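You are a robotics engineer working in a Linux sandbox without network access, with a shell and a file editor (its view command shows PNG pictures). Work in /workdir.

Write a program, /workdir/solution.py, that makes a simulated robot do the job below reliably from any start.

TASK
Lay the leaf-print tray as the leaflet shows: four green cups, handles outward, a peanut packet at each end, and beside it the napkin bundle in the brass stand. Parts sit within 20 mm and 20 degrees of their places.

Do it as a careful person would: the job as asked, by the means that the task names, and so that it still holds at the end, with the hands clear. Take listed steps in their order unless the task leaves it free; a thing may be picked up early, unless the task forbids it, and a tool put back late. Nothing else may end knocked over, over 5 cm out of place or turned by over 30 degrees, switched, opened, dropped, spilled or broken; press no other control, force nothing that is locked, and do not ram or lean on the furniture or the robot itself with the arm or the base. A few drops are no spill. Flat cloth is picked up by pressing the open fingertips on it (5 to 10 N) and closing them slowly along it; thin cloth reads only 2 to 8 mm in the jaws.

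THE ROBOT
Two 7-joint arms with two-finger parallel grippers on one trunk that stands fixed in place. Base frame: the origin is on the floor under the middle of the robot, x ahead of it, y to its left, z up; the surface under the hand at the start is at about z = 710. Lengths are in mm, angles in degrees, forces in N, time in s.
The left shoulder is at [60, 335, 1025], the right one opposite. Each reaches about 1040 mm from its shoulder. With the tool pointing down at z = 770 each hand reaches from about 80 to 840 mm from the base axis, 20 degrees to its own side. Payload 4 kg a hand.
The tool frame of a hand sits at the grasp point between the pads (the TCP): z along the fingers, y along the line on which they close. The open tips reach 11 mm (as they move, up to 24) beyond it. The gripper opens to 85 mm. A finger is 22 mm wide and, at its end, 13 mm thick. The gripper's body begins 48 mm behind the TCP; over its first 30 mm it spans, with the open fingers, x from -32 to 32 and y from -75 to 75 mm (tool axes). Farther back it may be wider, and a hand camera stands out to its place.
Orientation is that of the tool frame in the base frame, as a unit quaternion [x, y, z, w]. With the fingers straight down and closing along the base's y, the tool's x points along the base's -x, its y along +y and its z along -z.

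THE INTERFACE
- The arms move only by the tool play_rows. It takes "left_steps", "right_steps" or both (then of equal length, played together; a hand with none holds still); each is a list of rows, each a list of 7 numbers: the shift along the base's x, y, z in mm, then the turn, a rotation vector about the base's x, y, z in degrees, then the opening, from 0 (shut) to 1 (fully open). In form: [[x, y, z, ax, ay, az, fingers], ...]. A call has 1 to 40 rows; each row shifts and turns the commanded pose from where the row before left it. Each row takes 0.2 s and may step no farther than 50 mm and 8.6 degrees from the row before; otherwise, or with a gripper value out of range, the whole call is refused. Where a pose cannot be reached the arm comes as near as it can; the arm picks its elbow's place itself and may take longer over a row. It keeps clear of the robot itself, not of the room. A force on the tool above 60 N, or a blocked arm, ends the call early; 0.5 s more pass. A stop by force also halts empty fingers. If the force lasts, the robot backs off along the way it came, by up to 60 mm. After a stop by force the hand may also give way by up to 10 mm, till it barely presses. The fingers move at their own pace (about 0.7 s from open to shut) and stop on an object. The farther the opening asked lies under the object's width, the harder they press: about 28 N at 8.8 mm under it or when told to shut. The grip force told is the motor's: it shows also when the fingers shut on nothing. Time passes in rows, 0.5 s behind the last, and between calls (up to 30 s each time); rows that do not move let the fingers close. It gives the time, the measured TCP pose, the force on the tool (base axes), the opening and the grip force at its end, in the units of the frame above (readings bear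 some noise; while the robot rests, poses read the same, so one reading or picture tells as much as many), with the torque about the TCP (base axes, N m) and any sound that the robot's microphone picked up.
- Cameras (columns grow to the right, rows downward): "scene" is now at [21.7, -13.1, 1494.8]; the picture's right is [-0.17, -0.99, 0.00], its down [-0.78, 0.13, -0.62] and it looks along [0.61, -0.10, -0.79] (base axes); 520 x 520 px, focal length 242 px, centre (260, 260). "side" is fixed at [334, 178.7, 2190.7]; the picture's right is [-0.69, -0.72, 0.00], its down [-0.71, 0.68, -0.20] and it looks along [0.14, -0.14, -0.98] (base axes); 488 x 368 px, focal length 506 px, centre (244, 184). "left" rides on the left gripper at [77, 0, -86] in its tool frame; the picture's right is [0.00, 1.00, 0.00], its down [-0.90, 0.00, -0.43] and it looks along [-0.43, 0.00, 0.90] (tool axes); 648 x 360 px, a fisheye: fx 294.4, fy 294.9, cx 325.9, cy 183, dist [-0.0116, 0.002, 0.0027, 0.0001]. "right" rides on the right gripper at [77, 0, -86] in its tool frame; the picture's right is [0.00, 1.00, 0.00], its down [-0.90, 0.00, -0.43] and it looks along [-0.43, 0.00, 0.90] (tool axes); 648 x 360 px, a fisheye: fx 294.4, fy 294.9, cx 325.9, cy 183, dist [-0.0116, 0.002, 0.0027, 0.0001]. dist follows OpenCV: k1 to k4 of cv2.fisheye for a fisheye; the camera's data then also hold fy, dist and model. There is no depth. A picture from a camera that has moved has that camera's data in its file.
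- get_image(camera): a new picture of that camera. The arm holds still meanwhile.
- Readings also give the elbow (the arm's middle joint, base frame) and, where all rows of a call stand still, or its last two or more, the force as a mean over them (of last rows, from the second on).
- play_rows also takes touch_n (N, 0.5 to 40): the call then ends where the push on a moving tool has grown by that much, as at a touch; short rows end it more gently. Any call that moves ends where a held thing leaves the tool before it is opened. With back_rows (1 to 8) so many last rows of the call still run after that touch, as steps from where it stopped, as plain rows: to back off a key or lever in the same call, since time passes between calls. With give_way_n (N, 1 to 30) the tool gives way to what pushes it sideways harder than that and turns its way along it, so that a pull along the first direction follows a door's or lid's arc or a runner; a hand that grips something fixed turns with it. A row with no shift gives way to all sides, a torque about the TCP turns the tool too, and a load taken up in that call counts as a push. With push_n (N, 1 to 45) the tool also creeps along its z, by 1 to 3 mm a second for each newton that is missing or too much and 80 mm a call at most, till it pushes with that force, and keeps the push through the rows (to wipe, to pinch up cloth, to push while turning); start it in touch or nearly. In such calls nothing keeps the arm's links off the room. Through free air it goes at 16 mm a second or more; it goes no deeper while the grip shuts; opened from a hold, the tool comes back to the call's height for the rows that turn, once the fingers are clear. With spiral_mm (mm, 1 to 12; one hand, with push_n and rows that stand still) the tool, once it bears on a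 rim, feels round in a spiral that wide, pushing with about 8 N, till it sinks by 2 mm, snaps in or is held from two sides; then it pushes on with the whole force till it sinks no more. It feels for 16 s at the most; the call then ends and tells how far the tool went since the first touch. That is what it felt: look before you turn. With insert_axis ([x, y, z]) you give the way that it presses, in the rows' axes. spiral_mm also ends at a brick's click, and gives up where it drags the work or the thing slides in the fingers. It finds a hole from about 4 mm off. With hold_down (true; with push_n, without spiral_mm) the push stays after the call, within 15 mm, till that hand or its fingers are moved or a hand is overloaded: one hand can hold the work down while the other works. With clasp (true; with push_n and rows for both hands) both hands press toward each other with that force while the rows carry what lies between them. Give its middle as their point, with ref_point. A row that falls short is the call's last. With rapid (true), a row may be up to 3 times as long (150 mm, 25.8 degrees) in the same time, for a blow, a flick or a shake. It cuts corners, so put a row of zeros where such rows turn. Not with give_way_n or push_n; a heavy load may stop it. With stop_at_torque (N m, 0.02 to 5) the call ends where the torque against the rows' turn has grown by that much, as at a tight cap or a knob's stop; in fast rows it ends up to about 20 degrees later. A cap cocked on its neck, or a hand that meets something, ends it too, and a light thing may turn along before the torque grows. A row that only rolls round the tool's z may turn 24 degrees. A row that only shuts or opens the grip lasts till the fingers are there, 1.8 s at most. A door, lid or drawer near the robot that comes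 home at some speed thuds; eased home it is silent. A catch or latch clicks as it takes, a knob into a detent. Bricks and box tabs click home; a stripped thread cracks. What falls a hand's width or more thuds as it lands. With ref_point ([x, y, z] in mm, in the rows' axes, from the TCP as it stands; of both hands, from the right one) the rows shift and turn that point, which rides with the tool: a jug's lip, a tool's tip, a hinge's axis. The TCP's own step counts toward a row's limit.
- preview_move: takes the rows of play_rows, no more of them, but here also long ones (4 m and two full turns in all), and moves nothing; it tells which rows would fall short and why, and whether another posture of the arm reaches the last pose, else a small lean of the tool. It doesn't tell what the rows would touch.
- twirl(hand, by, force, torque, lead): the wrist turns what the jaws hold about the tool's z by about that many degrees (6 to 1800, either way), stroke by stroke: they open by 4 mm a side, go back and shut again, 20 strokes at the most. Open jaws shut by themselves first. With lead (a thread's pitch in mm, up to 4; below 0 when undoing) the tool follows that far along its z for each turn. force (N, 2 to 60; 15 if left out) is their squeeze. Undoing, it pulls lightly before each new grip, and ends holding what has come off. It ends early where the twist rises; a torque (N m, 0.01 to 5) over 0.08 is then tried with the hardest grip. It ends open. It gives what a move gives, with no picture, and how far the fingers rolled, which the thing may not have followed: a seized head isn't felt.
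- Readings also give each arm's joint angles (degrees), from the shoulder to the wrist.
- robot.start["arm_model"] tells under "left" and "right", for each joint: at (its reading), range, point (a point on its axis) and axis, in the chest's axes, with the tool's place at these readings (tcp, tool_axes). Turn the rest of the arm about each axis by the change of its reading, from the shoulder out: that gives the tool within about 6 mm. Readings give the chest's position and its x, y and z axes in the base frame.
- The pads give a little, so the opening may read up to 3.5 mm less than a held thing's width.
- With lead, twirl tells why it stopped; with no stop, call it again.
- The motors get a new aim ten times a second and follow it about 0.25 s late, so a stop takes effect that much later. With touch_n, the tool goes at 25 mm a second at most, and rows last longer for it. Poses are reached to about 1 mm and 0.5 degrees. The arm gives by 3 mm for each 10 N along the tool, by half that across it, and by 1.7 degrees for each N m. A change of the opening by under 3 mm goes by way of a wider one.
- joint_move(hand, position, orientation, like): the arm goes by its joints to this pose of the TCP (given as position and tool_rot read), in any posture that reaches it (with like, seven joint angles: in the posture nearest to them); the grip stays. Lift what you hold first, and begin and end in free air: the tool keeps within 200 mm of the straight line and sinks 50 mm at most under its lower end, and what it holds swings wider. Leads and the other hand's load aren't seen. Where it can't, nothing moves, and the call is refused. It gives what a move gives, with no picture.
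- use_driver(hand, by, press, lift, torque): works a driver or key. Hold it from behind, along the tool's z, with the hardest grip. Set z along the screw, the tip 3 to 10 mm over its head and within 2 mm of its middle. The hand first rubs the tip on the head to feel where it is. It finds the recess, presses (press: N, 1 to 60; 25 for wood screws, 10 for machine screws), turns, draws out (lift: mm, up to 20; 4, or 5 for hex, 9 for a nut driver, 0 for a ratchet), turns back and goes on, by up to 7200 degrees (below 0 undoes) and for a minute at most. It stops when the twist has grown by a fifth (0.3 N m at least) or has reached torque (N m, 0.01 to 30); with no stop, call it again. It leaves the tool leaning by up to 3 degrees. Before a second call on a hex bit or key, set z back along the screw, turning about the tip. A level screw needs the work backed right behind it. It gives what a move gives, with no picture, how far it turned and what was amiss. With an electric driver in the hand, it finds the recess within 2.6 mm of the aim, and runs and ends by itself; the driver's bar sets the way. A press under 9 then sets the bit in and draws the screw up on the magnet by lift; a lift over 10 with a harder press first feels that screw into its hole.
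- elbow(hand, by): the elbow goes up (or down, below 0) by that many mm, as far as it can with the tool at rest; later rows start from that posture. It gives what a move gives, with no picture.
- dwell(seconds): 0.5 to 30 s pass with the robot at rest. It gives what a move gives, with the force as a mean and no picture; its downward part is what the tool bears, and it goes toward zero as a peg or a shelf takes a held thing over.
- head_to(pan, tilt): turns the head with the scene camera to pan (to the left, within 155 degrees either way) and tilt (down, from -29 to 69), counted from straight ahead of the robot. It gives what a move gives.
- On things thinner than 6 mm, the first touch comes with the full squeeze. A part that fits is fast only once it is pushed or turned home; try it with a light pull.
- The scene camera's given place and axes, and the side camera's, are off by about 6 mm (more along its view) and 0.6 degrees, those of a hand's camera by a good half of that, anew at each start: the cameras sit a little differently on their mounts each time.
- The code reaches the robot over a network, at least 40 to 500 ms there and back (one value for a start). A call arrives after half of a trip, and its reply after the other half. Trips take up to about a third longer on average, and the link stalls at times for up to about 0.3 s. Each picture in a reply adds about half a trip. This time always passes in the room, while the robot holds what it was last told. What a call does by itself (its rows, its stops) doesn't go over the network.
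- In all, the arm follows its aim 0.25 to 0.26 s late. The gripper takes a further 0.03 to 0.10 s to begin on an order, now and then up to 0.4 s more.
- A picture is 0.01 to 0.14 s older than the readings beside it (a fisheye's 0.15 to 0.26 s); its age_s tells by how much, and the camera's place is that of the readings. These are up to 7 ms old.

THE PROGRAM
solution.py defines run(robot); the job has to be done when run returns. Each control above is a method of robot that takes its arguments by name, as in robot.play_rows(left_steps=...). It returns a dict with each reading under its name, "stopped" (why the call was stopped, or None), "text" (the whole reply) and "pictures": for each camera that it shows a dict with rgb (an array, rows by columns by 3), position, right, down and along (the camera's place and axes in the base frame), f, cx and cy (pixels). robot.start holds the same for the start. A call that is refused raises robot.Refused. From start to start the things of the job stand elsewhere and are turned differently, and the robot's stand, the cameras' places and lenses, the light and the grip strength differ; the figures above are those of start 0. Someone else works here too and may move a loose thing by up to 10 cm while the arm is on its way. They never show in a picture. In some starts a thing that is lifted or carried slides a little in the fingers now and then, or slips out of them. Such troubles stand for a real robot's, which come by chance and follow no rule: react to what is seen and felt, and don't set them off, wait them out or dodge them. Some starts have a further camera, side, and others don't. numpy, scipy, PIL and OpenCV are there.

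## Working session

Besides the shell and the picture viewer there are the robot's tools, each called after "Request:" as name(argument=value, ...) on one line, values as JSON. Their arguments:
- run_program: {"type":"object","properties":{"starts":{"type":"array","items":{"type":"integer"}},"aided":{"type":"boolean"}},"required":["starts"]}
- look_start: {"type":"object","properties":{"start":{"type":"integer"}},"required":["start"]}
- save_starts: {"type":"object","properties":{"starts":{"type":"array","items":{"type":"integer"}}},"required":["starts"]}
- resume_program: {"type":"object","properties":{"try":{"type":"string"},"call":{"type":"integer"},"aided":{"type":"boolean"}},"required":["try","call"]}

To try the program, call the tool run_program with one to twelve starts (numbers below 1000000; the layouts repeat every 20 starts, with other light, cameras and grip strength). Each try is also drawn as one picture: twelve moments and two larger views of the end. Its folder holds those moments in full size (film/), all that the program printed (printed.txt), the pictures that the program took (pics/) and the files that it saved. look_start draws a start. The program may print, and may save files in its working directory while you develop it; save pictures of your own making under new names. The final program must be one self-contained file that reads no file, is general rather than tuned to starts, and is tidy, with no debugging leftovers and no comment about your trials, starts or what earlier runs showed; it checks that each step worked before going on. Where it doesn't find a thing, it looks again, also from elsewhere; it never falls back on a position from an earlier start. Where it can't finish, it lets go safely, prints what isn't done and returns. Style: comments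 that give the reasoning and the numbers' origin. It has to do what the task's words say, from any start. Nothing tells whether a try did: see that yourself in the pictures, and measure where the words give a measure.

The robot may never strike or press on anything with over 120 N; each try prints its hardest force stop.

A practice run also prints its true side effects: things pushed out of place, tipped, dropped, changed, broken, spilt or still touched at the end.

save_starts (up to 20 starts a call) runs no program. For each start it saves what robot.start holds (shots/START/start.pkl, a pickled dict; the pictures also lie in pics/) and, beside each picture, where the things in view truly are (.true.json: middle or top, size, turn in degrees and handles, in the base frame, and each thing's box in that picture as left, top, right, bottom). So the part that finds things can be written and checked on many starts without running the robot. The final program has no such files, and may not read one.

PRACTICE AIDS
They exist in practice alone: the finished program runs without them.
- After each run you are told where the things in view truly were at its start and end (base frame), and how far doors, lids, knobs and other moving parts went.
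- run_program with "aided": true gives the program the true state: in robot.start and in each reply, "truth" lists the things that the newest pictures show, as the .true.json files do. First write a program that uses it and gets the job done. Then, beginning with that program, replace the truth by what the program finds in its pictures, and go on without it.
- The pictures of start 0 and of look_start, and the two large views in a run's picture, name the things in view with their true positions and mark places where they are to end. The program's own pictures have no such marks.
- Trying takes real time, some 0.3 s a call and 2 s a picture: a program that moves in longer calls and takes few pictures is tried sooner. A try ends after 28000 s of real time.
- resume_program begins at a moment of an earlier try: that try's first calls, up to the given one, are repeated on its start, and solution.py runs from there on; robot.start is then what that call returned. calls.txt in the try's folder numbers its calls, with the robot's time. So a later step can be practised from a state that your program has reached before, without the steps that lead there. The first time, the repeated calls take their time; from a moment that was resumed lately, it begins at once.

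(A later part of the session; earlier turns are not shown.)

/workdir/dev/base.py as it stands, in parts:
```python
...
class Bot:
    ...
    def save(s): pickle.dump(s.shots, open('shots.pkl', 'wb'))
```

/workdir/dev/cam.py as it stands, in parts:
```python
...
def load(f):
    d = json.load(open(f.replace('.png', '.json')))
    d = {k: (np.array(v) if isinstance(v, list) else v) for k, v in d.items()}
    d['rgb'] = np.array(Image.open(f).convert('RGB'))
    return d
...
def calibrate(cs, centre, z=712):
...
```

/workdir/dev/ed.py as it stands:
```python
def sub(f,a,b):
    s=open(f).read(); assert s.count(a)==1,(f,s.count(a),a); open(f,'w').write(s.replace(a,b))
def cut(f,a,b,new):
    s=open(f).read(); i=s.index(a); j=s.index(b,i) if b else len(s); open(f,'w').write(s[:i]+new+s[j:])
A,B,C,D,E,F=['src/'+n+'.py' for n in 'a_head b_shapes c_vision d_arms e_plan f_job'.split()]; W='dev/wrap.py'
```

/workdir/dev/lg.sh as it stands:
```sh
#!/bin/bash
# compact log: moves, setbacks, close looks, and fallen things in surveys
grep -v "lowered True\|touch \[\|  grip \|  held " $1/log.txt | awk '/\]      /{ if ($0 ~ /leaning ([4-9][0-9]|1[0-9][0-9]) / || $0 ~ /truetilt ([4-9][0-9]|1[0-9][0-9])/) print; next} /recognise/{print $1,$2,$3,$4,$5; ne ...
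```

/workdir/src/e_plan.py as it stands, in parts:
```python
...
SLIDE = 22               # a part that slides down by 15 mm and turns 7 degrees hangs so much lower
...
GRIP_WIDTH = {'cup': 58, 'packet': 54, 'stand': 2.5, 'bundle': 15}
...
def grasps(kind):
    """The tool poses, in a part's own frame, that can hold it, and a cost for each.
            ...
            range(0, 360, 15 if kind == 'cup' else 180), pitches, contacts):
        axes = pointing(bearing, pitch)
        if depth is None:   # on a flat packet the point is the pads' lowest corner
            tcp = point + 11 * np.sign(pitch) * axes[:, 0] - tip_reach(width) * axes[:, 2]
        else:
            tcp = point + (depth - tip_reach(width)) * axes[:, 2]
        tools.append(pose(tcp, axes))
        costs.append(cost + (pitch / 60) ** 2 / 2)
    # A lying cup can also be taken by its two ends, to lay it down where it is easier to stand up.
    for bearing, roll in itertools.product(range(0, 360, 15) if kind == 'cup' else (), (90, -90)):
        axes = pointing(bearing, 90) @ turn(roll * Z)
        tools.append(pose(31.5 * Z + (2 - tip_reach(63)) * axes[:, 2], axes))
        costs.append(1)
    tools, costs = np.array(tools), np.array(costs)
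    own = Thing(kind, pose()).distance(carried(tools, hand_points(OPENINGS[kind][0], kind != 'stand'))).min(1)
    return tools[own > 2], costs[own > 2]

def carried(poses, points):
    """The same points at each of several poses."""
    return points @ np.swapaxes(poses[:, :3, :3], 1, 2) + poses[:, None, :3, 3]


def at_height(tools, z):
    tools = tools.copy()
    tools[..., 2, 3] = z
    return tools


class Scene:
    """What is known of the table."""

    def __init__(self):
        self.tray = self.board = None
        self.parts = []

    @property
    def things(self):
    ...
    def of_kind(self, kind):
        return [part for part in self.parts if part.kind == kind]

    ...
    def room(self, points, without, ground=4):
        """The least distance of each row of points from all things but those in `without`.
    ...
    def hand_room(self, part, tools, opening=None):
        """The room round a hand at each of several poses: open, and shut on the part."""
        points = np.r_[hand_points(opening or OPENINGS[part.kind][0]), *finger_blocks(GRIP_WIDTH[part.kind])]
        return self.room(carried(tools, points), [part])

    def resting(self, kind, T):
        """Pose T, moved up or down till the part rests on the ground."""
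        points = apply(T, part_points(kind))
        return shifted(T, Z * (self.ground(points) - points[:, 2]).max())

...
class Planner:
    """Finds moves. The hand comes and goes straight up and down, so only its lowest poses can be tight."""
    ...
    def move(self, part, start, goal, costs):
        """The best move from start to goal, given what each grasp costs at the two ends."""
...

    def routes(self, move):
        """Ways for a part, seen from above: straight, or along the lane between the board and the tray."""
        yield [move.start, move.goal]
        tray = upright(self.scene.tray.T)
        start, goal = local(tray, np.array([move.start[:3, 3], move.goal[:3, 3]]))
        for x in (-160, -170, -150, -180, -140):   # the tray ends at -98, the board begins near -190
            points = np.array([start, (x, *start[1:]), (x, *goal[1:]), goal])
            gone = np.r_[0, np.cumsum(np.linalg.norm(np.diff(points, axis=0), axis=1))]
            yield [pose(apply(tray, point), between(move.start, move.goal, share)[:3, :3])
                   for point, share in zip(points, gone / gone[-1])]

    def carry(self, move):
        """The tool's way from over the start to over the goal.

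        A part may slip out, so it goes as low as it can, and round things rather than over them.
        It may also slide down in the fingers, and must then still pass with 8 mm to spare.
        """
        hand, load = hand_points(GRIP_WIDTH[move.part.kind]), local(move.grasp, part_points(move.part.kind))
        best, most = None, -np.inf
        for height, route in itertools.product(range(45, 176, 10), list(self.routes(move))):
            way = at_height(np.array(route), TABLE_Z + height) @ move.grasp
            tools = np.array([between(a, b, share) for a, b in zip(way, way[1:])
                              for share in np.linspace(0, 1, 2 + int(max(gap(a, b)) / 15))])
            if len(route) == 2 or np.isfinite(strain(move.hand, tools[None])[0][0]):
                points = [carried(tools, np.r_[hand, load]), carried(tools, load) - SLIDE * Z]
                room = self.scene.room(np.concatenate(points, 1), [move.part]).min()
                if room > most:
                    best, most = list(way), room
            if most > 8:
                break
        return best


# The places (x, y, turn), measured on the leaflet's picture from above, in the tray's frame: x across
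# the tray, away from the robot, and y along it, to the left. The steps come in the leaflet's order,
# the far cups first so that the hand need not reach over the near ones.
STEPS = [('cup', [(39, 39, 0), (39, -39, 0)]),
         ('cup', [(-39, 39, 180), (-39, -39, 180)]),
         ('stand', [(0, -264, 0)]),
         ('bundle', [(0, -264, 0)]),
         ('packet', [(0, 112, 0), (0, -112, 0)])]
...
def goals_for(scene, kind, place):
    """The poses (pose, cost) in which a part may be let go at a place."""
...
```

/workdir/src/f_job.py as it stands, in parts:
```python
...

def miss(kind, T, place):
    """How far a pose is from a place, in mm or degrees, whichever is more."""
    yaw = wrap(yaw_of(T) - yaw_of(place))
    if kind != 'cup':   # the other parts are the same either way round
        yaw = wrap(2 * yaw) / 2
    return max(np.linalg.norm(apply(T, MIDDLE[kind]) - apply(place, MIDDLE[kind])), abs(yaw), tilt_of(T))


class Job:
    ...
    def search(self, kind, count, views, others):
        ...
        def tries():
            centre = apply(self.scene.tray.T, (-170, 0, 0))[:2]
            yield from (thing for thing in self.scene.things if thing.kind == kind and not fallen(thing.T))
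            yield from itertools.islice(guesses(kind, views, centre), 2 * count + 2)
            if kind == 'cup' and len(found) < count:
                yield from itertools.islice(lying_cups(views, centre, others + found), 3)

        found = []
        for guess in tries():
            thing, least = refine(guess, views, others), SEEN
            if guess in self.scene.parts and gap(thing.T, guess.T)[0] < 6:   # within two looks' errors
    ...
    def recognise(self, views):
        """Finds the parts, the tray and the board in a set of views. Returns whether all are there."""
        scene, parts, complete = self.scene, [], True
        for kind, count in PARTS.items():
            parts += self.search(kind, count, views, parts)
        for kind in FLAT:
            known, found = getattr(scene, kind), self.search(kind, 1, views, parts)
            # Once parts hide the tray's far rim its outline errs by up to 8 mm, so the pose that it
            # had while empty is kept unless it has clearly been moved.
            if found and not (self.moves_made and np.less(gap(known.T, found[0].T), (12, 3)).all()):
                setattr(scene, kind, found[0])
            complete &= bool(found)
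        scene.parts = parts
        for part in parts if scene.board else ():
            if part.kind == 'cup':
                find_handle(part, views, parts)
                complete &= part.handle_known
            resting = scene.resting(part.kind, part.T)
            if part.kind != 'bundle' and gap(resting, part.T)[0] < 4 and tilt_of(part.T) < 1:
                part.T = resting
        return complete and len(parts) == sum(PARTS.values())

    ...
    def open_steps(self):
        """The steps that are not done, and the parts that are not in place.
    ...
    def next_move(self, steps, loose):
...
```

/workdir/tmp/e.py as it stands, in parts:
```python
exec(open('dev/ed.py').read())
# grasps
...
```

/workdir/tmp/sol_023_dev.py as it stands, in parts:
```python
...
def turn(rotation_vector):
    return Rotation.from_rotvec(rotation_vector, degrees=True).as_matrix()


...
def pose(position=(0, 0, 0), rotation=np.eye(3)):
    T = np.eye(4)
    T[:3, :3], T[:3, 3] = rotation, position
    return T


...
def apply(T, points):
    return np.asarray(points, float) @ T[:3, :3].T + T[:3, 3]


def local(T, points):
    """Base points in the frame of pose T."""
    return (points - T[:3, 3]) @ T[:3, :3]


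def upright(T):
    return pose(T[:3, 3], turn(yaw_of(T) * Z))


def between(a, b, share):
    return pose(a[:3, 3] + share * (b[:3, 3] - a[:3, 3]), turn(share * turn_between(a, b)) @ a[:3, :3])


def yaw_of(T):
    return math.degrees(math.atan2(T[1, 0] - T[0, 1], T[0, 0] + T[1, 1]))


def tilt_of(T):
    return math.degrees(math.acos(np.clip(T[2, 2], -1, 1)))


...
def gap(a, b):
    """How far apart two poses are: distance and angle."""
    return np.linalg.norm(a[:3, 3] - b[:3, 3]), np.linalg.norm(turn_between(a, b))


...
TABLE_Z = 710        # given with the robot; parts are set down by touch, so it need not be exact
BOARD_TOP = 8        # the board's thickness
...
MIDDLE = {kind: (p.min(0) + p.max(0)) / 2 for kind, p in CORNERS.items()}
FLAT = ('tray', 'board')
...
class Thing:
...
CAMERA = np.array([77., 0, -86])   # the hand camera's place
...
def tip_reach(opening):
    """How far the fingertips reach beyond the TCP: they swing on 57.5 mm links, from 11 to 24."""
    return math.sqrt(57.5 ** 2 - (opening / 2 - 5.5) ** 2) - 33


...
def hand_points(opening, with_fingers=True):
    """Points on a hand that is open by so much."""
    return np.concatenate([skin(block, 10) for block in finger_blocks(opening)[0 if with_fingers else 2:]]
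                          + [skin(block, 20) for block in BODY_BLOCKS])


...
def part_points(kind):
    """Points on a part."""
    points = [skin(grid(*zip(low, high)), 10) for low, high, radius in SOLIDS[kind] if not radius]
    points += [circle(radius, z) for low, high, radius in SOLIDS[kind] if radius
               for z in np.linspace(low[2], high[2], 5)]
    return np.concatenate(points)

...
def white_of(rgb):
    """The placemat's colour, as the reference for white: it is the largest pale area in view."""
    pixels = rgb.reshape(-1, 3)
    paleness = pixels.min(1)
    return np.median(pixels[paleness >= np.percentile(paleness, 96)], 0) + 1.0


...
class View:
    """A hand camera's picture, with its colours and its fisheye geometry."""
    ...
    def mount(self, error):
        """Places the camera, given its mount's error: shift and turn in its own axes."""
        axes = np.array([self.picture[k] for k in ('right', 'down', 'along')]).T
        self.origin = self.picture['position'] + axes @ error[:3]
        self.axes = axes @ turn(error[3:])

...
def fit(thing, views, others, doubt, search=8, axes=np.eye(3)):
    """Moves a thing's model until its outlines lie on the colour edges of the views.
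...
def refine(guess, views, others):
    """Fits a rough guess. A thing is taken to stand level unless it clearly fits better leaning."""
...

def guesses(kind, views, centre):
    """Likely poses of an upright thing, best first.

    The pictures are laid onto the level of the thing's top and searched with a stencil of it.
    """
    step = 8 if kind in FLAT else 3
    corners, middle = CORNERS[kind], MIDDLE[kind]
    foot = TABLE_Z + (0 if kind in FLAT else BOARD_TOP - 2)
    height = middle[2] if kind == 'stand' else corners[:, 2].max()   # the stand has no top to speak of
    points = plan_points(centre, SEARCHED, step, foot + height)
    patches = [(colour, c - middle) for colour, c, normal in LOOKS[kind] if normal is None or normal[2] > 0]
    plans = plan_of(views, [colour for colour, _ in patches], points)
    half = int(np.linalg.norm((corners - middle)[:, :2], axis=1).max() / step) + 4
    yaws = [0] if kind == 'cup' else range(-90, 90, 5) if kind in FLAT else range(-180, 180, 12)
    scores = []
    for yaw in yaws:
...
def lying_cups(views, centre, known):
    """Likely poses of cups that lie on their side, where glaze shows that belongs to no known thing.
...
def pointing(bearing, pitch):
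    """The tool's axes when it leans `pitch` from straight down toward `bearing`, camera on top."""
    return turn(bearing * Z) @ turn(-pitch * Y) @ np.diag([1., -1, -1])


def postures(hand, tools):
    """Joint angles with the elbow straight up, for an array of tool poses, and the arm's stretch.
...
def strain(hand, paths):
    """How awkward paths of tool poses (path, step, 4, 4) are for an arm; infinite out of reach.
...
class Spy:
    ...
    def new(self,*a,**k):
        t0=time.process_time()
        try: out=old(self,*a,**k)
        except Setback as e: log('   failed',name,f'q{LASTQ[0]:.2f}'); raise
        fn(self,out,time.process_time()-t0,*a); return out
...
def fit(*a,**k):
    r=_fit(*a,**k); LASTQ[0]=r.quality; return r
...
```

Request:
run_program(starts=[3125,3188], aided=true)

```text
start 3125: the program ran to its end; ended at 740 s after 284 calls; force stops 0; side effects: none; picture: runs/025_start3125/film.png
truly, at the start (base frame, mm): green cup middle [710.0, -105.0, 750.0], turned 113.0 degrees; green cup middle [707.0, -275.0, 750.0], turned -74.0 degrees; green cup middle [511.0, -92.0, 746.0], turned -96.0 degrees; green cup middle [558.0, -278.0, 749.0], turned 135.0 degrees; peanut packet middle [653.0, 253.0, 728.0], turned 84.0 degrees; peanut packet middle [625.0, 136.0, 728.0], turned -92.0 degrees; brass napkin stand middle [625.0, 66.0, 752.0], turned 0.0 degrees; napkin bundle middle [624.0, 8.0, 770.0], turned 0.0 degrees; snack board middle [624.0, -7.0, 727.0], turned -90.0 degrees
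truly, at the end (base frame, mm): green cup middle [966.0, -109.0, 746.0], turned 2.0 degrees; green cup middle [964.0, -32.0, 746.0], turned 1.0 degrees; green cup middle [863.0, -112.0, 746.0], turned -178.0 degrees; green cup middle [861.0, -33.0, 746.0], turned 179.0 degrees; peanut packet middle [909.0, 43.0, 724.0], turned -89.0 degrees; peanut packet middle [914.0, -186.0, 724.0], turned -88.0 degrees; brass napkin stand middle [919.0, -336.0, 744.0], turned 1.0 degrees; napkin bundle middle [917.0, -336.0, 766.0], turned 1.0 degrees
The tray is laid.
clock 739.8 pics 62

start 3188: the program ran to its end; ended at 1155 s after 438 calls; force stops 0; side effects: none; picture: runs/025_start3188/film.png
truly, at the start (base frame, mm): green cup middle [639.0, -137.0, 750.0], turned 130.0 degrees; green cup middle [672.0, -257.0, 748.0], turned 171.0 degrees; green cup middle [464.0, -132.0, 748.0], turned -52.0 degrees; green cup middle [490.0, -321.0, 747.0], turned 153.0 degrees; peanut packet middle [577.0, 200.0, 728.0], turned -103.0 degrees; peanut packet middle [571.0, 102.0, 728.0], turned -93.0 degrees; brass napkin stand middle [570.0, 32.0, 752.0], turned -1.0 degrees; napkin bundle middle [570.0, -26.0, 770.0], turned -1.0 degrees; snack board middle [569.0, -41.0, 727.0], turned -91.0 degrees
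truly, at the end (base frame, mm): green cup middle [917.0, -158.0, 746.0], turned -4.0 degrees; green cup middle [810.0, -83.0, 746.0], turned 179.0 degrees; green cup middle [914.0, -79.0, 746.0], turned 2.0 degrees; green cup middle [813.0, -160.0, 746.0], turned 178.0 degrees; peanut packet middle [861.0, -7.0, 724.0], turned -89.0 degrees; peanut packet middle [867.0, -236.0, 724.0], turned -89.0 degrees; brass napkin stand middle [867.0, -386.0, 744.0], turned 1.0 degrees; napkin bundle middle [868.0, -386.0, 766.0], turned 1.0 degrees
Looking again: no hold of the cup
Looking again: the hand met something on its way to the cup
Looking again: no hold of the cup
Looking again: no hold of the cup
Looking again: no hold of the stand
The tray is laid.
clock 1154.8 pics 100
```

```bash
cd /workdir && cat dev/cam.py | head -30; ls runs/024_start3188/pics/*.png | sed 's/.*\///' | tr '\n' ' ' | tail -c 700; echo; ls runs/024_start3125/pics/*.png | sed 's/.*\///' | tr '\n' ' ' | tail -c 700; echo; head -c 700 runs/024_start3125/pics/010_right.json; grep -n "preview" runs/024_start3125/calls.txt | tail -4;  grep -n "preview" runs/024_start3188/calls.txt | tail -4
```

```text
import numpy as np, cv2, json
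from PIL import Image
def load(f):
    d = json.load(open(f.replace('.png', '.json')))
    d = {k: (np.array(v) if isinstance(v, list) else v) for k, v in d.items()}
    d['rgb'] = np.array(Image.open(f).convert('RGB'))
    return d
def project(c, P):
    P = np.asarray(P, float) - c['position']
    x, y, z = P @ c['right'], P @ c['down'], P @ c['along']
    if c.get('model') == 'fisheye':
        r = np.hypot(x, y) + 1e-9; t = np.arctan2(r, z); k = c['dist']; t2 = t * t
        s = t * (1 + t2 * (k[0] + t2 * (k[1] + t2 * (k[2] + t2 * k[3])))) / r
    else: s = 1 / z
    return np.stack([c['cx'] + c['f'] * x * s, c['cy'] + c.get('fy', c['f']) * y * s], -1)
def rays(c, uv):
    uv = np.asarray(uv, float)
    x, y = (uv[..., 0] - c['cx']) / c['f'], (uv[..., 1] - c['cy']) / c.get('fy', c['f'])
    if c.get('model') == 'fisheye':
        r = np.hypot(x, y) + 1e-9; t = r.copy(); k = c['dist']
        for _ in range(8):
            t2 = t * t; t = r / (1 + t2 * (k[0] + t2 * (k[1] + t2 * (k[2] + t2 * k[3]))))
        x, y, z = x / r * np.sin(t), y / r * np.sin(t), np.cos(t)
    else: z = np.ones_like(x)
    d = x[..., None] * c['right'] + y[..., None] * c['down'] + z[..., None] * c['along']
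    return d / np.linalg.norm(d, axis=-1, keepdims=True)
def onplane(c, uv, z):
    d = rays(c, uv); return c['position'] + d * ((z - c['position'][2]) / d[..., 2])[..., None]
def tri(cs, uvs):
    A = np.zeros((3, 3)); b = np.zeros(3)
301_right.png 307_right.png 310_right.png 313_right.png 316_right.png 319_right.png 324_right.png 334_right.png 337_right.png 341_right.png 344_right.png 347_right.png 350_right.png 353_right.png 356_right.png 359_right.png 362_right.png 367_right.png 375_right.png 382_right.png 387_right.png 390_right.png 393_right.png 396_right.png 399_right.png 402_right.png 405_right.png 408_right.png 412_right.png 415_right.png 418_right.png 421_right.png 424_right.png 427_right.png 430_right.png 434_right.png 437_right.png 440_right.png 443_right.png 446_right.png 449_right.png 452_right.png 456_right.png 459_right.png 462_right.png 465_right.png 468_right.png 471_right.png 474_right.png 477_right.png 
.png 193_right.png 196_right.png 199_right.png 204_right.png 210_right.png 218_right.png 222_right.png 225_right.png 229_right.png 232_right.png 235_right.png 240_right.png 246_right.png 249_right.png 252_right.png 256_right.png 259_right.png 263_right.png 272_right.png 279_right.png 285_left.png 289_left.png 292_left.png 295_left.png 299_left.png 309_right.png 312_right.png 315_right.png 318_right.png 321_right.png 325_right.png 328_right.png 331_right.png 334_right.png 337_right.png 340_right.png 343_right.png 347_right.png 350_right.png 353_right.png 357_right.png 360_right.png 363_right.png 366_right.png 369_right.png 372_right.png 375_right.png 378_right.png 382_right.png 385_right.png 
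{"position": [835.4, -27.5, 1076.7], "right": [0.2784, -0.9605, 0.0006], "down": [-0.9604, -0.2784, -0.0155], "along": [0.0151, 0.0037, -0.9999], "f": 294.4, "cx": 325.9, "cy": 183.0, "fy": 294.9, "dist": [-0.0116, 0.002, 0.0027, 0.0001], "model": "fisheye", "age_s": 0.166}167:167 440.1 s preview_move
200:200 522.4 s preview_move
222:222 577.8 s preview_move
255:255 677.0 s preview_move
224:224 586.7 s preview_move
257:257 667.9 s preview_move
279:279 722.9 s preview_move
320:320 826.2 s preview_move
```

```bash
cd /workdir && sed -n '220,272p' runs/024_start3125/calls.txt | awk '{printf "%s:%s:%s ", $1,$2,substr($4,1,4)}'; echo; python3 - <<'EOF'
from PIL import Image, ImageDraw
def sh(run,names,out):
    W=Image.new('RGB',(432*3,240*((len(names)+2)//3)))
    for i,n in enumerate(names):
        im=Image.open(f'runs/{run}/pics/{n}.png').convert('RGB').resize((432,240)); ImageDraw.Draw(im).text((4,4),n,fill=(255,255,0)); W.paste(im,(i%3*432,i//3*240))
    W.save(out)
sh('024_start3125',['240_right','256_right','263_right','299_left','312_right','315_right','328_right','331_right','334_right'],'tmp/a.png')
sh('024_start3188',['301_right','316_right','324_right','334_right','337_right','341_right','367_right','375_right','382_right'],'tmp/b.png')
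EOF
```

```text
220:560.8:get_ 221:576.8:join 222:577.8:prev 223:580.0:play 224:580.5:get_ 225:583.3:play 226:586.6:play 227:588.5:play 228:591.8:play 229:594.9:play 230:599.4:play 231:601.8:play 232:602.3:get_ 233:605.8:play 234:608.1:play 235:610.2:play 236:612.0:play 237:615.7:play 238:617.4:play 239:617.8:get_ 240:637.8:play 241:641.9:join 242:646.2:join 243:647.7:play 244:648.0:get_ 245:650.4:join 246:651.9:play 247:652.2:get_ 248:657.5:join 249:658.9:play 250:659.3:get_ 251:668.5:join 252:670.0:play 253:670.4:get_ 254:676.5:join 255:677.0:prev 256:679.3:play 257:679.7:get_ 258:682.4:play 259:685.7:play 260:687.6:play 261:690.2:play 262:693.2:play 263:696.3:join 264:700.5:join 265:701.9:play 266:702.3:get_ 267:705.4:join 268:706.9:play 269:707.3:get_ 270:711.9:join 271:713.4:play 272:713.7:get_ 
```

View /workdir/tmp/a.png

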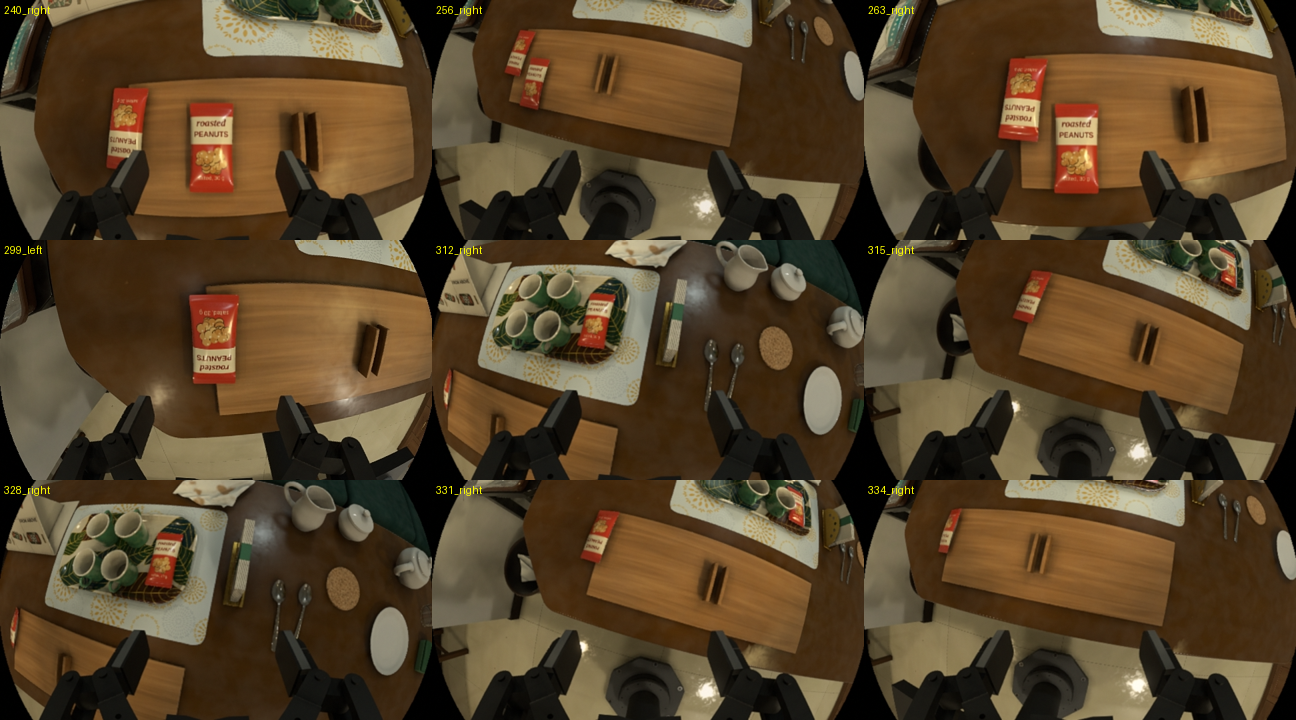

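View /workdir/tmp/b.png

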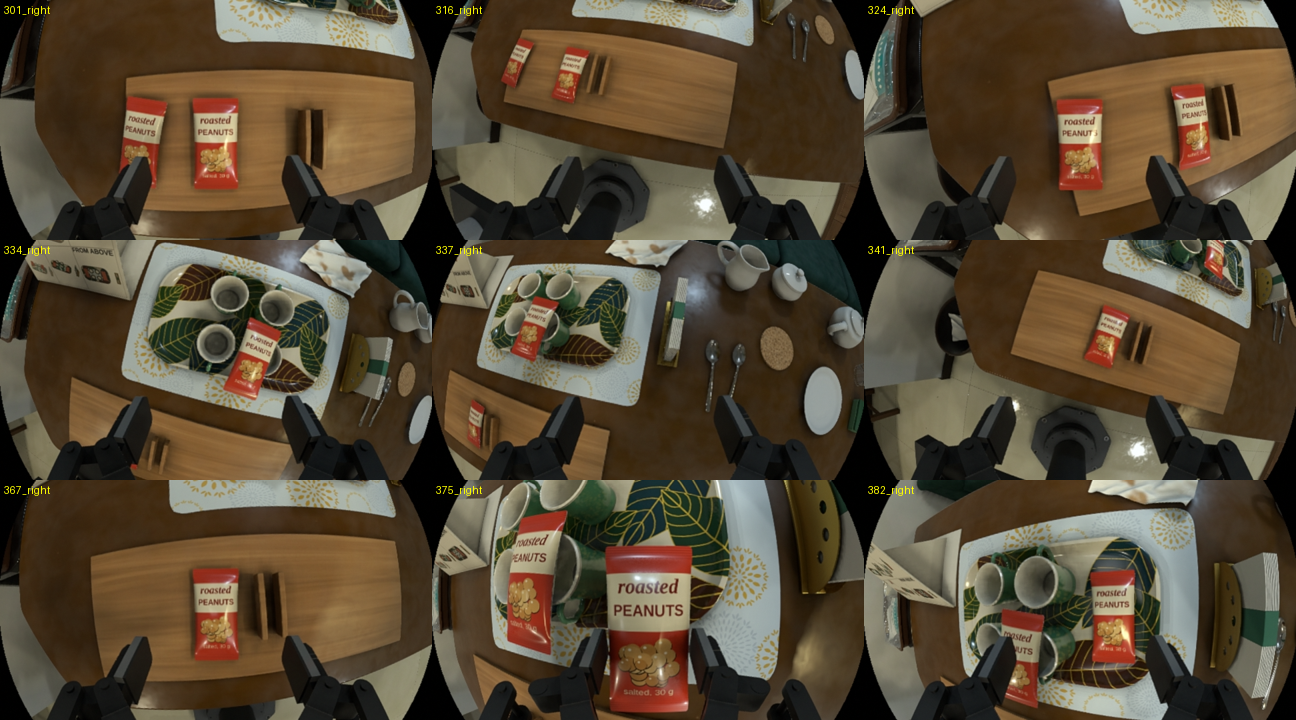

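```bash
cd /workdir && cat > dev/t14.py <<'EOF'
exec(open('dev/vt.py').read())
from cam import load
CA=np.array([[0,1,0],[-0.9026,0,-0.4305],[-0.4305,0,0.9026]]).T
def pics(run):
    out={}
    for f in sorted(glob.glob(run+'/pics/*_right.png')+glob.glob(run+'/pics/*_left.png')):
        n=f.split('/')[-1][:-4]
        if not n.startswith('000'): out[n]=f
    return out
def view(f,white,err):
    c=load(f); A=np.array([c[k] for k in('right','down','along')]).T; R=Rotation.from_matrix(A@CA.T).as_matrix()
    return View(c,white,err,pose(c['position']-R@CAMERA,R),85)
def job(run):
    P=pics(run); names=list(P); white=white_of(load(P[names[0]])['rgb'])
    J=Job.__new__(Job); J.scene=Scene(); J.planner=Planner(J.scene,{'right':0,'left':1}); J.moves_made=[]
    v=[view(P[n],white,np.zeros(6)) for n in names[:8]]
    J.scene.tray=max((refine(g,v[:1],()) for g in itertools.islice(guesses('tray',v[:1],(750,-100)),3)),key=lambda t:t.quality)
    err=calibrate(v[1:5],J.scene.tray); [x.mount(err) for x in v]; J.recognise(v[1:8]); J.moves_made=['x']
    J.first=list(J.scene.parts)
    def V(a,b): return [view(P[n],white,err) for n in names if a<=int(n[:3])<=b and 'right' in n]
    return J,V
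def laid(J,kinds=('cup','stand','bundle')):
    sc=J.scene; sc.parts=[p for p in sc.parts if p.kind not in kinds]
    for k,pl in STEPS:
        for p in pl if k in kinds else ():
            t=Thing(k,goals_for(sc,k,p)[0][0]); t.handle_known=True; sc.parts.append(t)
def desc(J,m):
    if not m: return 'no move'
    tool=m.start@m.grasp; way=J.planner.carry(m)
    return f'{m.part} -> {m.goal[:3,3]} yaw {yaw_of(m.goal):.0f} tip {tilt_of(m.goal):.0f} | {m.hand} pitch {180-tilt_of(tool):.0f} tcp {m.grasp[:3,3]} cost {m.cost:.1f} room {J.scene.hand_room(m.part,np.array([tool,m.goal@m.grasp]))} h {(way[0]@np.linalg.inv(m.grasp))[2,3]-710:.0f} n{len(way)}'
EOF
cat > /tmp/a.py <<'EOF'
exec(open('dev/t14.py').read())
J,V=job('runs/024_start3125'); print(J.scene.board, J.scene.of_kind('packet')); laid(J)
for a,b in ((246,259),(309,321),(309,337)):
    print(J.recognise(V(a,b)),[(p,round(p.quality,2)) for p in J.scene.of_kind('packet')])
    for p in J.scene.of_kind('packet'):
        print('  z',p.T[:3,2]*100,'rest',J.scene.resting('packet',p.T)[2,3],'best room',np.sort(J.scene.hand_room(p,p.T@grasps('packet')[0]))[-5:])
    print(desc(J,J.next_move(*J.open_steps())))
EOF
cat > /tmp/b.py <<'EOF'
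exec(open('dev/t14.py').read())
J,V=job('runs/024_start3188'); laid(J)
for a,b in ((307,319),(334,347),(334,362)):
    print(J.recognise(V(a,b)),len(J.scene.parts),[(p,round(p.quality,2)) for p in J.scene.of_kind('packet')])
    print(desc(J,J.next_move(*J.open_steps())))
EOF
export OMP_NUM_THREADS=1; python3 /tmp/a.py > /tmp/a.txt 2>&1 & python3 /tmp/b.py > /tmp/b.txt 2>&1; wait; cat /tmp/a.txt /tmp/b.txt
```

```text
board at (623, -9, 709), turned -0, leaning 0 [packet at (654, 252, 718), turned 175, leaning 0, packet at (623, 134, 718), turned -2, leaning 0]
True [(packet at (654, 252, 718), turned 175, leaning 0, np.float64(0.67)), (packet at (582, 180, 718), turned -1, leaning 0, np.float64(0.65))]
  z [  0.  -0. 100.] rest 718.0001887428863 best room [22. 22. 22. 22. 22.]
  z [ -0.  -0. 100.] rest 718.0001131646612 best room [22. 22. 22. 22. 22.]
packet at (582, 180, 718), turned -1, leaning 0 -> [ 914.  -185.4  733.7] yaw 1 tip 21 | right pitch 33 tcp [-13.8   0.   25.5] cost 3.0 room [ 7.8 10.8] h 55 n4
True [(packet at (915, -187, 714), turned 3, leaning 0, np.float64(0.67)), (packet at (658, 262, 715), turned 177, leaning 21, np.float64(0.5))]
  z [ -0.   0. 100.] rest 714.000114057331 best room [3.2 4.3 4.8 4.8 4.8]
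  z [ 0.7 35.5 93.5] rest 720.2012942732673 best room [-12.8 -12.8 -12.8 -12.8 -12.8]
no move
True [(packet at (915, -187, 714), turned 3, leaning 0, np.float64(0.66)), (packet at (658, 262, 715), turned 177, leaning 21, np.float64(0.5))]
  z [ -0.   0. 100.] rest 714.000114057331 best room [3.2 4.3 4.8 4.8 4.8]
  z [ 0.7 35.5 93.5] rest 720.2012942732673 best room [-12.8 -12.8 -12.8 -12.8 -12.8]
no move
True 8 [(packet at (574, 199, 718), turned -13, leaning 0, np.float64(0.67)), (packet at (561, 42, 718), turned -5, leaning 0, np.float64(0.64))]
packet at (574, 199, 718), turned -13, leaning 0 -> [ 863.5 -235.3  728. ] yaw 1 tip 15 | right pitch 24 tcp [ 1.8  0.  25.5] cost 2.2 room [10.  11.4] h 105 n2
False 7 [(packet at (561, 42, 718), turned -5, leaning 0, np.float64(0.63))]
packet at (561, 42, 718), turned -5, leaning 0 -> [ 863.5 -235.3  733.7] yaw 1 tip 21 | right pitch 24 tcp [-10.2   0.   25.5] cost 3.3 room [ 5.9 15.1] h 55 n4
False 7 [(packet at (561, 42, 718), turned -5, leaning 0, np.float64(0.61))]
packet at (561, 42, 718), turned -5, leaning 0 -> [ 863.5 -235.3  733.7] yaw 1 tip 21 | right pitch 24 tcp [-10.2   0.   25.5] cost 3.3 room [ 5.9 15.1] h 55 n4
```

```bash
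cd /workdir && for f in runs/*/log.txt; do awk -v f=${f:5:14} '/MOVE/{k=$4} /left the tool/{sub(/.*play_rows /,""); sub(/\(.*left the tool/,""); print f,k,$0}' $f; done | sed 's/\] \[.*/]/' | awk '{k[$2]=k[$2]" "$1":"$(NF)} END{for(x in k) print x,k[x]}' | sed 's/_start/_/g; s/\/l[a-z]*//g' | cut -c1-1200; bash dev/lg.sh runs/025_start3188 | grep -B2 -A3 "no hold of the stand"; cat > /tmp/a.py <<'EOF'
exec(open('dev/t14.py').read())
run='runs/024_start3125'; J,V=job(run); P=pics(run); p=J.scene.of_kind('packet')[0]
w=white_of(load(P['285_left'])['rgb']); L=[view(P[n],w,np.zeros(6)) for n in('285_left','289_left','292_left','295_left')]
err=calibrate(L,J.scene.tray); print(err)
for v in (V(240,240)[0],V(263,263)[0],view(P['299_left'],w,err)):
    a=fit(p,[v],[],(3,3,.2,.3,.3,3),6); b=fit(p,[v],[],(5,5,2,10,10,5),8); print(a.T[:3,3],round(a.quality,2),'|',b,round(b.quality,2))
EOF
python3 /tmp/a.py
```

```text
stand  018_108:861.3] 018_9:822.6] 025_3188/:874.5]
cup  010_1:] 010_1:803.7] 011_1:805.5] 016_9:804.7] 017_108:] 017_108:810.3] 017_108:852.6] 017_108:845.7] 017_112:812.3] 017_115:810.2] 023_218:817.5] 023_218:816.1] 023_218:816.3] 023_218:] 025_3188/:815.2]
packet  016_9:]
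[823 p67] close stand at (569, 31, 718) t 180 l 0 q0.65 err [-1. -1.2 0. ] yaw 1 truetilt 0
[845 p67] stop play_rows row 8 (right hand): the held thing left the tool [ 763.4 -375.8 874.5] [-0.2 0.8 -0.1]
[850 p67] SETBACK no hold of the stand
[877 p72] recognise True 6s
[877 p72] MOVE stand at (754, -393, 710) t -178 l 0 -> [ 866.8 -385.5 710. ] yaw -179 tip 0 | right pitch 24 cost 0.7 room [99. 99.] 0s
[889 p73] close stand at (754, -393, 710) t -178 l 0 q0.69 err [-1.2 -0.4 0. ] yaw -0 truetilt 0
[ 1.5 -1.4 -5.7 -0.1  0.1  0.1]
[653.9 251.2 718. ] 0.75 | packet at (654, 252, 717), turned 176, leaning 4 0.8
[653.8 251.2 718. ] 0.67 | packet at (653, 251, 719), turned 176, leaning 4 0.71
[653.  252.5 718. ] 0.71 | packet at (653, 252, 718), turned 175, leaning 0 0.71
```

```bash
cd /workdir && cat > /tmp/b.py <<'EOF'
exec(open('dev/t14.py').read())
J,V=job('runs/024_start3188'); laid(J); J.recognise(V(307,319)); move=J.next_move(*J.open_steps()); self=J.planner
pickle.dump(([(t.kind,t.T) for t in J.scene.things]),open('tmp/s3188.pkl','wb'))
hand, load = hand_points(GRIP_WIDTH[move.part.kind]), local(move.grasp, part_points(move.part.kind))
for height in range(45,116,10):
    o=[]
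    for route in self.routes(move):
        way = at_height(np.array(route), TABLE_Z + height) @ move.grasp
        tools = np.array([between(a, b, share) for a, b in zip(way, way[1:]) for share in np.linspace(0, 1, 2 + int(max(gap(a, b)) / 15))])
        r1=self.scene.room(carried(tools,hand),[move.part]); r2=self.scene.room(np.concatenate([carried(tools,load),carried(tools,load)-SLIDE*Z],1),[move.part])
        o.append(f"s{strain(move.hand, tools[None])[0][0]:.1f} h{r1.min():.0f}@{r1.argmin()/len(r1):.1f} l{r2.min():.0f}@{r2.argmin()/len(r2):.1f}")
    print(height,' | '.join(o))
EOF
python3 /tmp/b.py
```

```text
45 s0.0 h-19@0.8 l-27@0.8 | sinf h8@0.9 l-6@0.9 | sinf h8@0.9 l-5@0.9 | sinf h8@0.9 l-5@0.9 | sinf h8@0.9 l-4@0.3 | sinf h8@0.9 l-8@0.7
55 s0.0 h-12@0.8 l-27@0.9 | sinf h8@0.9 l8@0.7 | sinf h8@0.9 l7@0.3 | sinf h8@0.9 l-2@0.7 | sinf h8@0.9 l4@0.4 | sinf h8@0.9 l-8@0.7
65 s0.0 h-5@0.8 l-25@0.8 | sinf h13@0.9 l8@0.7 | sinf h13@0.9 l15@0.3 | sinf h13@0.9 l-2@0.7 | sinf h13@0.9 l10@0.4 | sinf h13@0.9 l-8@0.7
75 s0.0 h2@0.8 l-20@0.8 | sinf h22@0.9 l8@0.7 | sinf h22@0.9 l18@0.7 | sinf h22@0.9 l-2@0.7 | sinf h22@0.9 l18@0.4 | sinf h22@0.9 l-8@0.7
85 s0.0 h12@0.8 l-10@0.8 | sinf h58@0.6 l9@0.7 | sinf h67@0.6 l19@0.7 | sinf h50@0.6 l0@0.6 | sinf h67@1.0 l20@1.0 | sinf h42@0.6 l-3@0.6
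95 s0.0 h22@0.8 l-0@0.8 | sinf h70@1.0 l14@0.6 | sinf h70@1.0 l23@0.6 | sinf h67@0.6 l7@0.6 | sinf h70@1.0 l23@0.9 | sinf h58@0.6 l7@0.6
105 s0.1 h72@1.0 l10@0.8 | sinf h72@1.0 l21@0.6 | sinf h72@1.0 l28@0.6 | sinf h72@1.0 l17@0.6 | sinf h72@1.0 l30@0.9 | sinf h72@1.0 l17@0.6
115 s0.1 h99@0.0 l20@0.8 | sinf h99@0.0 l30@0.6 | sinf h99@0.0 l35@0.6 | sinf h99@0.0 l27@0.6 | sinf h99@0.0 l42@0.6 | sinf h99@0.0 l25@0.6
```

```bash
cd /workdir && cat > /tmp/b.py <<'EOF'
exec(open('dev/t14.py').read())
def scene_job(f):
    J=Job.__new__(Job); J.scene=Scene(); J.planner=Planner(J.scene,{'right':0,'left':1}); J.moves_made=['x']
    for k,T in pickle.load(open(f,'rb')):
        t=Thing(k,T); t.handle_known=True
        if k in FLAT: setattr(J.scene,k,t)
        else: J.scene.parts.append(t)
    return J
J=scene_job('tmp/s3188.pkl'); move=J.next_move(*J.open_steps()); self=J.planner
for route in list(self.routes(move))[:3:2]:
    way = at_height(np.array(route), TABLE_Z + 65) @ move.grasp
    tools = np.array([between(a, b, share) for a, b in zip(way, way[1:]) for share in np.linspace(0, 1, 2 + int(max(gap(a, b)) / 15))])
    j,s=postures(move.hand,tools)
    for i in range(0,len(tools),4): print(tools[i,:3,3],j[0,i,4:],j[1,i,4:],round(s[i]))
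    print()
EOF
python3 /tmp/b.py
```

```text
[575.4 198.9 800.5] [ 24.9  63.7 -77.8] [-155.1  -63.7  102.2] 688
[607.6 149.9 800.4] [ 25.1  53.7 -74.7] [-154.9  -53.7  105.3] 659
[639.8 100.9 800.4] [ 24.3  45.6 -69.6] [-155.7  -45.6  110.4] 636
[672.1  52.  800.3] [ 21.8  39.1 -62.2] [-158.2  -39.1  117.8] 620
[704.3   3.  800.2] [ 17.1  34.1 -52.1] [-162.9  -34.1  127.9] 611
[736.5 -46.  800.1] [  9.7  31.3 -39.3] [-170.3  -31.3  140.7] 610
[768.7 -95.  800. ] [  0.6  30.8 -24.9] [-179.4  -30.8  155.1] 617
[ 800.9 -143.9  799.9] [ -8.2  33.1 -11.2] [171.8 -33.1 168.8] 632
[ 833.2 -192.9  799.8] [-15.   38.   -0.2] [165.  -38.  179.8] 654
[ 865.4 -241.9  799.7] [-19.2  45.6   7.4] [ 160.8  -45.6 -172.6] 683

[575.4 198.9 800.5] [ 24.9  63.7 -77.8] [-155.1  -63.7  102.2] 688
[630.3 199.6 800.5] [ 22.3  68.3 -69.7] [-157.7  -68.3  110.3] 715
[685.2 200.4 800.5] [ 19.4  77.  -61. ] [-160.6  -77.   119. ] 744
[686.2 155.9 800.5] [ 19.9  61.5 -62.6] [-160.1  -61.5  117.4] 708
[687.6  96.6 800.4] [ 20.3  47.9 -61.7] [-159.7  -47.9  118.3] 663
[688.9  37.4 800.3] [ 19.9  37.9 -58.2] [-160.1  -37.9  121.8] 622
[690.2 -21.9 800.3] [ 17.7  29.8 -51.9] [-162.3  -29.8  128.1] 586
[691.6 -81.2 800.2] [ 12.2  23.2 -41.4] [-167.8  -23.2  138.6] 556
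[ 692.9 -140.5  800.1] [  1.5  18.6 -24.7] [-178.5  -18.6  155.3] 533
[ 694.2 -199.8  800.1] [-14.6  16.8  -2.2] [165.4 -16.8 177.8] 518
[ 695.2 -244.3  800. ] [-26.5  17.7  14.8] [ 153.5  -17.7 -165.2] 513
[ 752.  -243.5  799.9] [-23.4  25.4  12.3] [ 156.6  -25.4 -167.7] 569
[ 808.7 -242.7  799.8] [-21.2  34.3  10.1] [ 158.8  -34.3 -169.9] 626
[ 865.4 -241.9  799.7] [-19.2  45.6   7.4] [ 160.8  -45.6 -172.6] 683
```

```bash
cd /workdir && cat > /tmp/e7.py <<'EOF'
exec(open('dev/ed.py').read())
cut(E,"    def routes(self, move):","# The places (x, y, turn)",'''    def routes(self, move):
        """Ways for a part, seen from above: straight, or along the lane between the board and the tray.

        The lane is entered squarely, or aslant where its far end is out of reach.
        """
        yield [move.start, move.goal]
        tray = upright(self.scene.tray.T)
        start, goal = local(tray, np.array([move.start[:3, 3], move.goal[:3, 3]]))
        # The tray ends at -98 and the board begins near -190.
        for slant, x in itertools.product((0, 0.5), (-170, -155, -185, -140)):
            points = np.array([start, (x, *(start + slant * (goal - start))[1:]), (x, *goal[1:]), goal])
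            gone = np.r_[0, np.cumsum(np.linalg.norm(np.diff(points, axis=0), axis=1))]
            yield [pose(apply(tray, point), between(move.start, move.goal, share)[:3, :3])
                   for point, share in zip(points, gone / gone[-1])]

    def way_over_things(self, part, route):
        """For how many mm a route leads a part's middle over other things or within a finger of them."""
        points = at_height(sampled(route), TABLE_Z + 25) @ (*MIDDLE[part.kind][:2], 0, 1)
        over = self.scene.room(points[1:, None, :3], [part], ground=0) < 13
        return over @ np.linalg.norm(np.diff(points, axis=0), axis=1)

    def carry(self, move):
        """The tool's way from over the start to over the goal.

        A part may slip out, so it goes as low as it can, and round things rather than over them:
        a millimetre of way over something counts as much as one of height. It may also slide down
        in the fingers, and must then still pass with 8 mm to spare.
        """
        hand, load = hand_points(GRIP_WIDTH[move.part.kind]), local(move.grasp, part_points(move.part.kind))
        ways = []
        for route in self.routes(move):
            over = self.way_over_things(move.part, route)
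            ways += [(height + over, at_height(np.array(route), TABLE_Z + height) @ move.grasp)
                     for height in range(45, 176, 10)]
        best, most = None, -np.inf
        for _, way in sorted(ways, key=lambda option: option[0]):
            tools = sampled(way)
            # The straight way is known to be in reach.
            if len(way) == 2 or np.isfinite(strain(move.hand, tools[None])[0][0]):
                points = [carried(tools, np.r_[hand, load]), carried(tools, load) - SLIDE * Z]
                room = self.scene.room(np.concatenate(points, 1), [move.part]).min()
                if room > most:
                    best, most = list(way), room
            if most > 8:
                break
        return best


''')
sub(E,"points = at_height(sampled(route), TABLE_Z + 25) @ (*MIDDLE[part.kind][:2], 0, 1)\n        over = self.scene.room(points[1:, None, :3], [part], ground=0) < 13",
 "points = at_height(sampled(route), TABLE_Z + 25)[:, :3, 3]\n        over = self.scene.room(points[1:, None], [part], ground=0) < 13")
sub(E,"class Scene:",'''def sampled(way):
    """Poses along a way, about 15 mm or degrees apart."""
    return np.array([between(a, b, share) for a, b in zip(way, way[1:])
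                     for share in np.linspace(0, 1, 2 + int(max(gap(a, b)) / 15))])


class Scene:''')
sub(E,"""    # A lying cup can also be taken""","""    # A packet that leans over the board's edge is taken with the hand nearer to level, or the low
    # finger would hit the table.
    for bearing, pitch, roll in itertools.product((0, 180), (0, 24), (-10, 10)) if kind == 'packet' else ():
        axes = turn(roll * X) @ pointing(bearing, pitch)
        tools.append(pose(4 * Z + 11 * np.sign(pitch) * axes[:, 0] - tip_reach(width) * axes[:, 2], axes))
        costs.append(4)
    # A lying cup can also be taken""")
EOF
python3 /tmp/e7.py; cat > /tmp/a.py <<'EOF'
exec(open('dev/t14.py').read())
J,V=job('runs/024_start3125'); laid(J); J.recognise(V(309,321))
pickle.dump(([(t.kind,t.T) for t in J.scene.things]),open('tmp/s3125.pkl','wb'))
p=J.scene.of_kind('packet')[1]; print(p, J.scene.hand_room(p,p.T@grasps('packet')[0])[-8:])
m=J.next_move(*J.open_steps()); print(desc(J,m))
EOF
cat >> dev/t14.py <<'EOF'
def scene_job(f):
    J=Job.__new__(Job); J.scene=Scene(); J.planner=Planner(J.scene,{'right':0,'left':1}); J.moves_made=['x']
    for k,T in pickle.load(open(f,'rb')):
        t=Thing(k,T); t.handle_known=True
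        if k in FLAT: setattr(J.scene,k,t)
        else: J.scene.parts.append(t)
    return J
EOF
cat > /tmp/b.py <<'EOF'
exec(open('dev/t14.py').read())
J=scene_job('tmp/s3188.pkl'); m=J.next_move(*J.open_steps()); t0=time.time(); print(desc(J,m),time.time()-t0)
EOF
export OMP_NUM_THREADS=1; python3 /tmp/a.py > /tmp/a.txt 2>&1 & python3 /tmp/b.py; wait; cat /tmp/a.txt
```

```text
packet at (574, 199, 718), turned -13, leaning 0 -> [ 863.5 -235.3  728. ] yaw 1 tip 15 | right pitch 24 tcp [ 1.8  0.  25.5] cost 2.2 room [10.  11.4] h 65 n4 0.6858723163604736
packet at (658, 262, 715), turned 177, leaning 21 [  6.4 -47.9   6.8 -48.1   6.4 -47.9   6.8 -48.2]
no move
```

```bash
cd /workdir && cat > /tmp/e8.py <<'EOF'
exec(open('dev/ed.py').read())
cut(E,"    # A packet that leans over the board's edge","    # A lying cup can also be taken","")
sub(F,'''def miss(kind, T, place):''','''def less_rolled(T):
    """The pose by which to grasp a packet that leans sideways, as it does over the board's edge.

    Leaning with it by over 10 degrees, the hand would put a finger into the table. The pads reach
    4 mm below the packet's edges, so they still catch both if the hand leans up to 11 degrees less.
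    """
    roll = math.degrees(math.asin(T[2, 1]))
    back = -math.copysign(np.clip(abs(roll) - 10, 0, 11), roll)
    return T @ pose(MIDDLE['packet'], turn(back * X)) @ pose(-MIDDLE['packet'])


def miss(kind, T, place):''')
sub(F,"""                complete &= part.handle_known
""","""                complete &= part.handle_known
            elif part.kind == 'packet':
                part.T = less_rolled(part.T)
""")
# search on higher levels
sub(C,"def guesses(kind, views, centre):\n    \"\"\"Likely poses of an upright thing, best first.","def guesses(kind, views, centre, raised=0):\n    \"\"\"Likely poses of an upright thing, on the board's level or `raised` above it, best first.")
sub(C,"    foot = TABLE_Z + (0 if kind in FLAT else BOARD_TOP - 2)","    foot = TABLE_Z + raised + (0 if kind in FLAT else BOARD_TOP - 2)")
sub(F,"""                yield from itertools.islice(lying_cups(views, centre, others + found), 3)
""","""                yield from itertools.islice(lying_cups(views, centre, others + found), 3)
            for raised in (20, 40, 60):   # a packet that slips out may land on the rails or the cups
                if kind == 'packet' and len(found) < count:
                    yield from itertools.islice(guesses(kind, views, centre, raised), count + 1)
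""")
EOF
python3 /tmp/e8.py; cat > /tmp/a.py <<'EOF'
exec(open('dev/t14.py').read())
J,V=job('runs/024_start3125'); laid(J); J.recognise(V(309,321))
p=J.scene.of_kind('packet')[1]; print(p, np.sort(J.scene.hand_room(p,p.T@grasps('packet')[0]))[-8:])
m=J.next_move(*J.open_steps()); print(desc(J,m))
EOF
cat > /tmp/b.py <<'EOF'
exec(open('dev/t14.py').read())
J,V=job('runs/024_start3188'); laid(J)
for a,b in ((334,347),(387,399),(387,415)):
    print(J.recognise(V(a,b)),len(J.scene.parts),[(p,round(p.quality,2)) for p in J.scene.parts if p.kind in('packet','cup')])
    print(desc(J,J.next_move(*J.open_steps())))
EOF
export OMP_NUM_THREADS=1; python3 /tmp/a.py > /tmp/a.txt 2>&1 & python3 /tmp/b.py | sed 's/np.float64//g; s/, turned/ t/g; s/, leaning/ l/g'; wait; cat /tmp/a.txt
```

```text
True 8 [(cup at (902, -81, 714) t 4 l 0, (0.57)), (cup at (821, -81, 714) t 179 l 0, (0.5)), (cup at (904, -159, 714) t 1 l 0, (0.49)), (cup at (820, -161, 714) t -179 l 0, (0.35)), (packet at (561, 42, 718) t -5 l 0, (0.63)), (packet at (812, -142, 776) t -5 l 0, (0.55))]
packet at (561, 42, 718) t -5 l 0 -> [ 863.5 -235.3  733.7] yaw 1 tip 21 | right pitch 24 tcp [-10.2   0.   25.5] cost 3.2 room [ 6.  15.1] h 55 n4
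True 8 [(cup at (902, -81, 714) t 4 l 0, (0.55)), (cup at (821, -81, 714) t 179 l 0, (0.52)), (cup at (904, -159, 714) t 1 l 0, (0.5)), (cup at (822, -160, 714) t 177 l 0, (0.37)), (packet at (862, -238, 714) t 2 l 0, (0.67)), (packet at (812, -142, 776) t -5 l 0, (0.54))]
packet at (812, -142, 776) t -5 l 0 -> [858.3  -7.4 728.7] yaw 1 tip 21 | right pitch 42 tcp [-29.4   0.   28. ] cost 5.1 room [7.8 7.2] h 105 n4
True 8 [(cup at (821, -81, 714) t 179 l 0, (0.5)), (cup at (902, -81, 714) t 4 l 0, (0.5)), (cup at (904, -159, 714) t 1 l 0, (0.46)), (cup at (822, -160, 714) t 176 l 0, (0.34)), (packet at (862, -238, 714) t 2 l 0, (0.66)), (packet at (812, -140, 777) t -5 l 8, (0.6))]
packet at (812, -140, 777) t -5 l 8 -> [858.3  -7.4 728.7] yaw 1 tip 21 | right pitch 40 tcp [-29.4   0.   28. ] cost 4.9 room [8.8 7.2] h 105 n4
packet at (658, 263, 715), turned 177, leaning 10 [15.3 15.3 15.3 15.3 15.3 15.3 15.3 15.3]
packet at (658, 263, 715), turned 177, leaning 10 -> [653.8 126.1 717.1] yaw 60 tip 0 | left pitch 10 tcp [ 0.   0.  25.8] cost 8.6 room [13.3 18.5] h 45 n2
```

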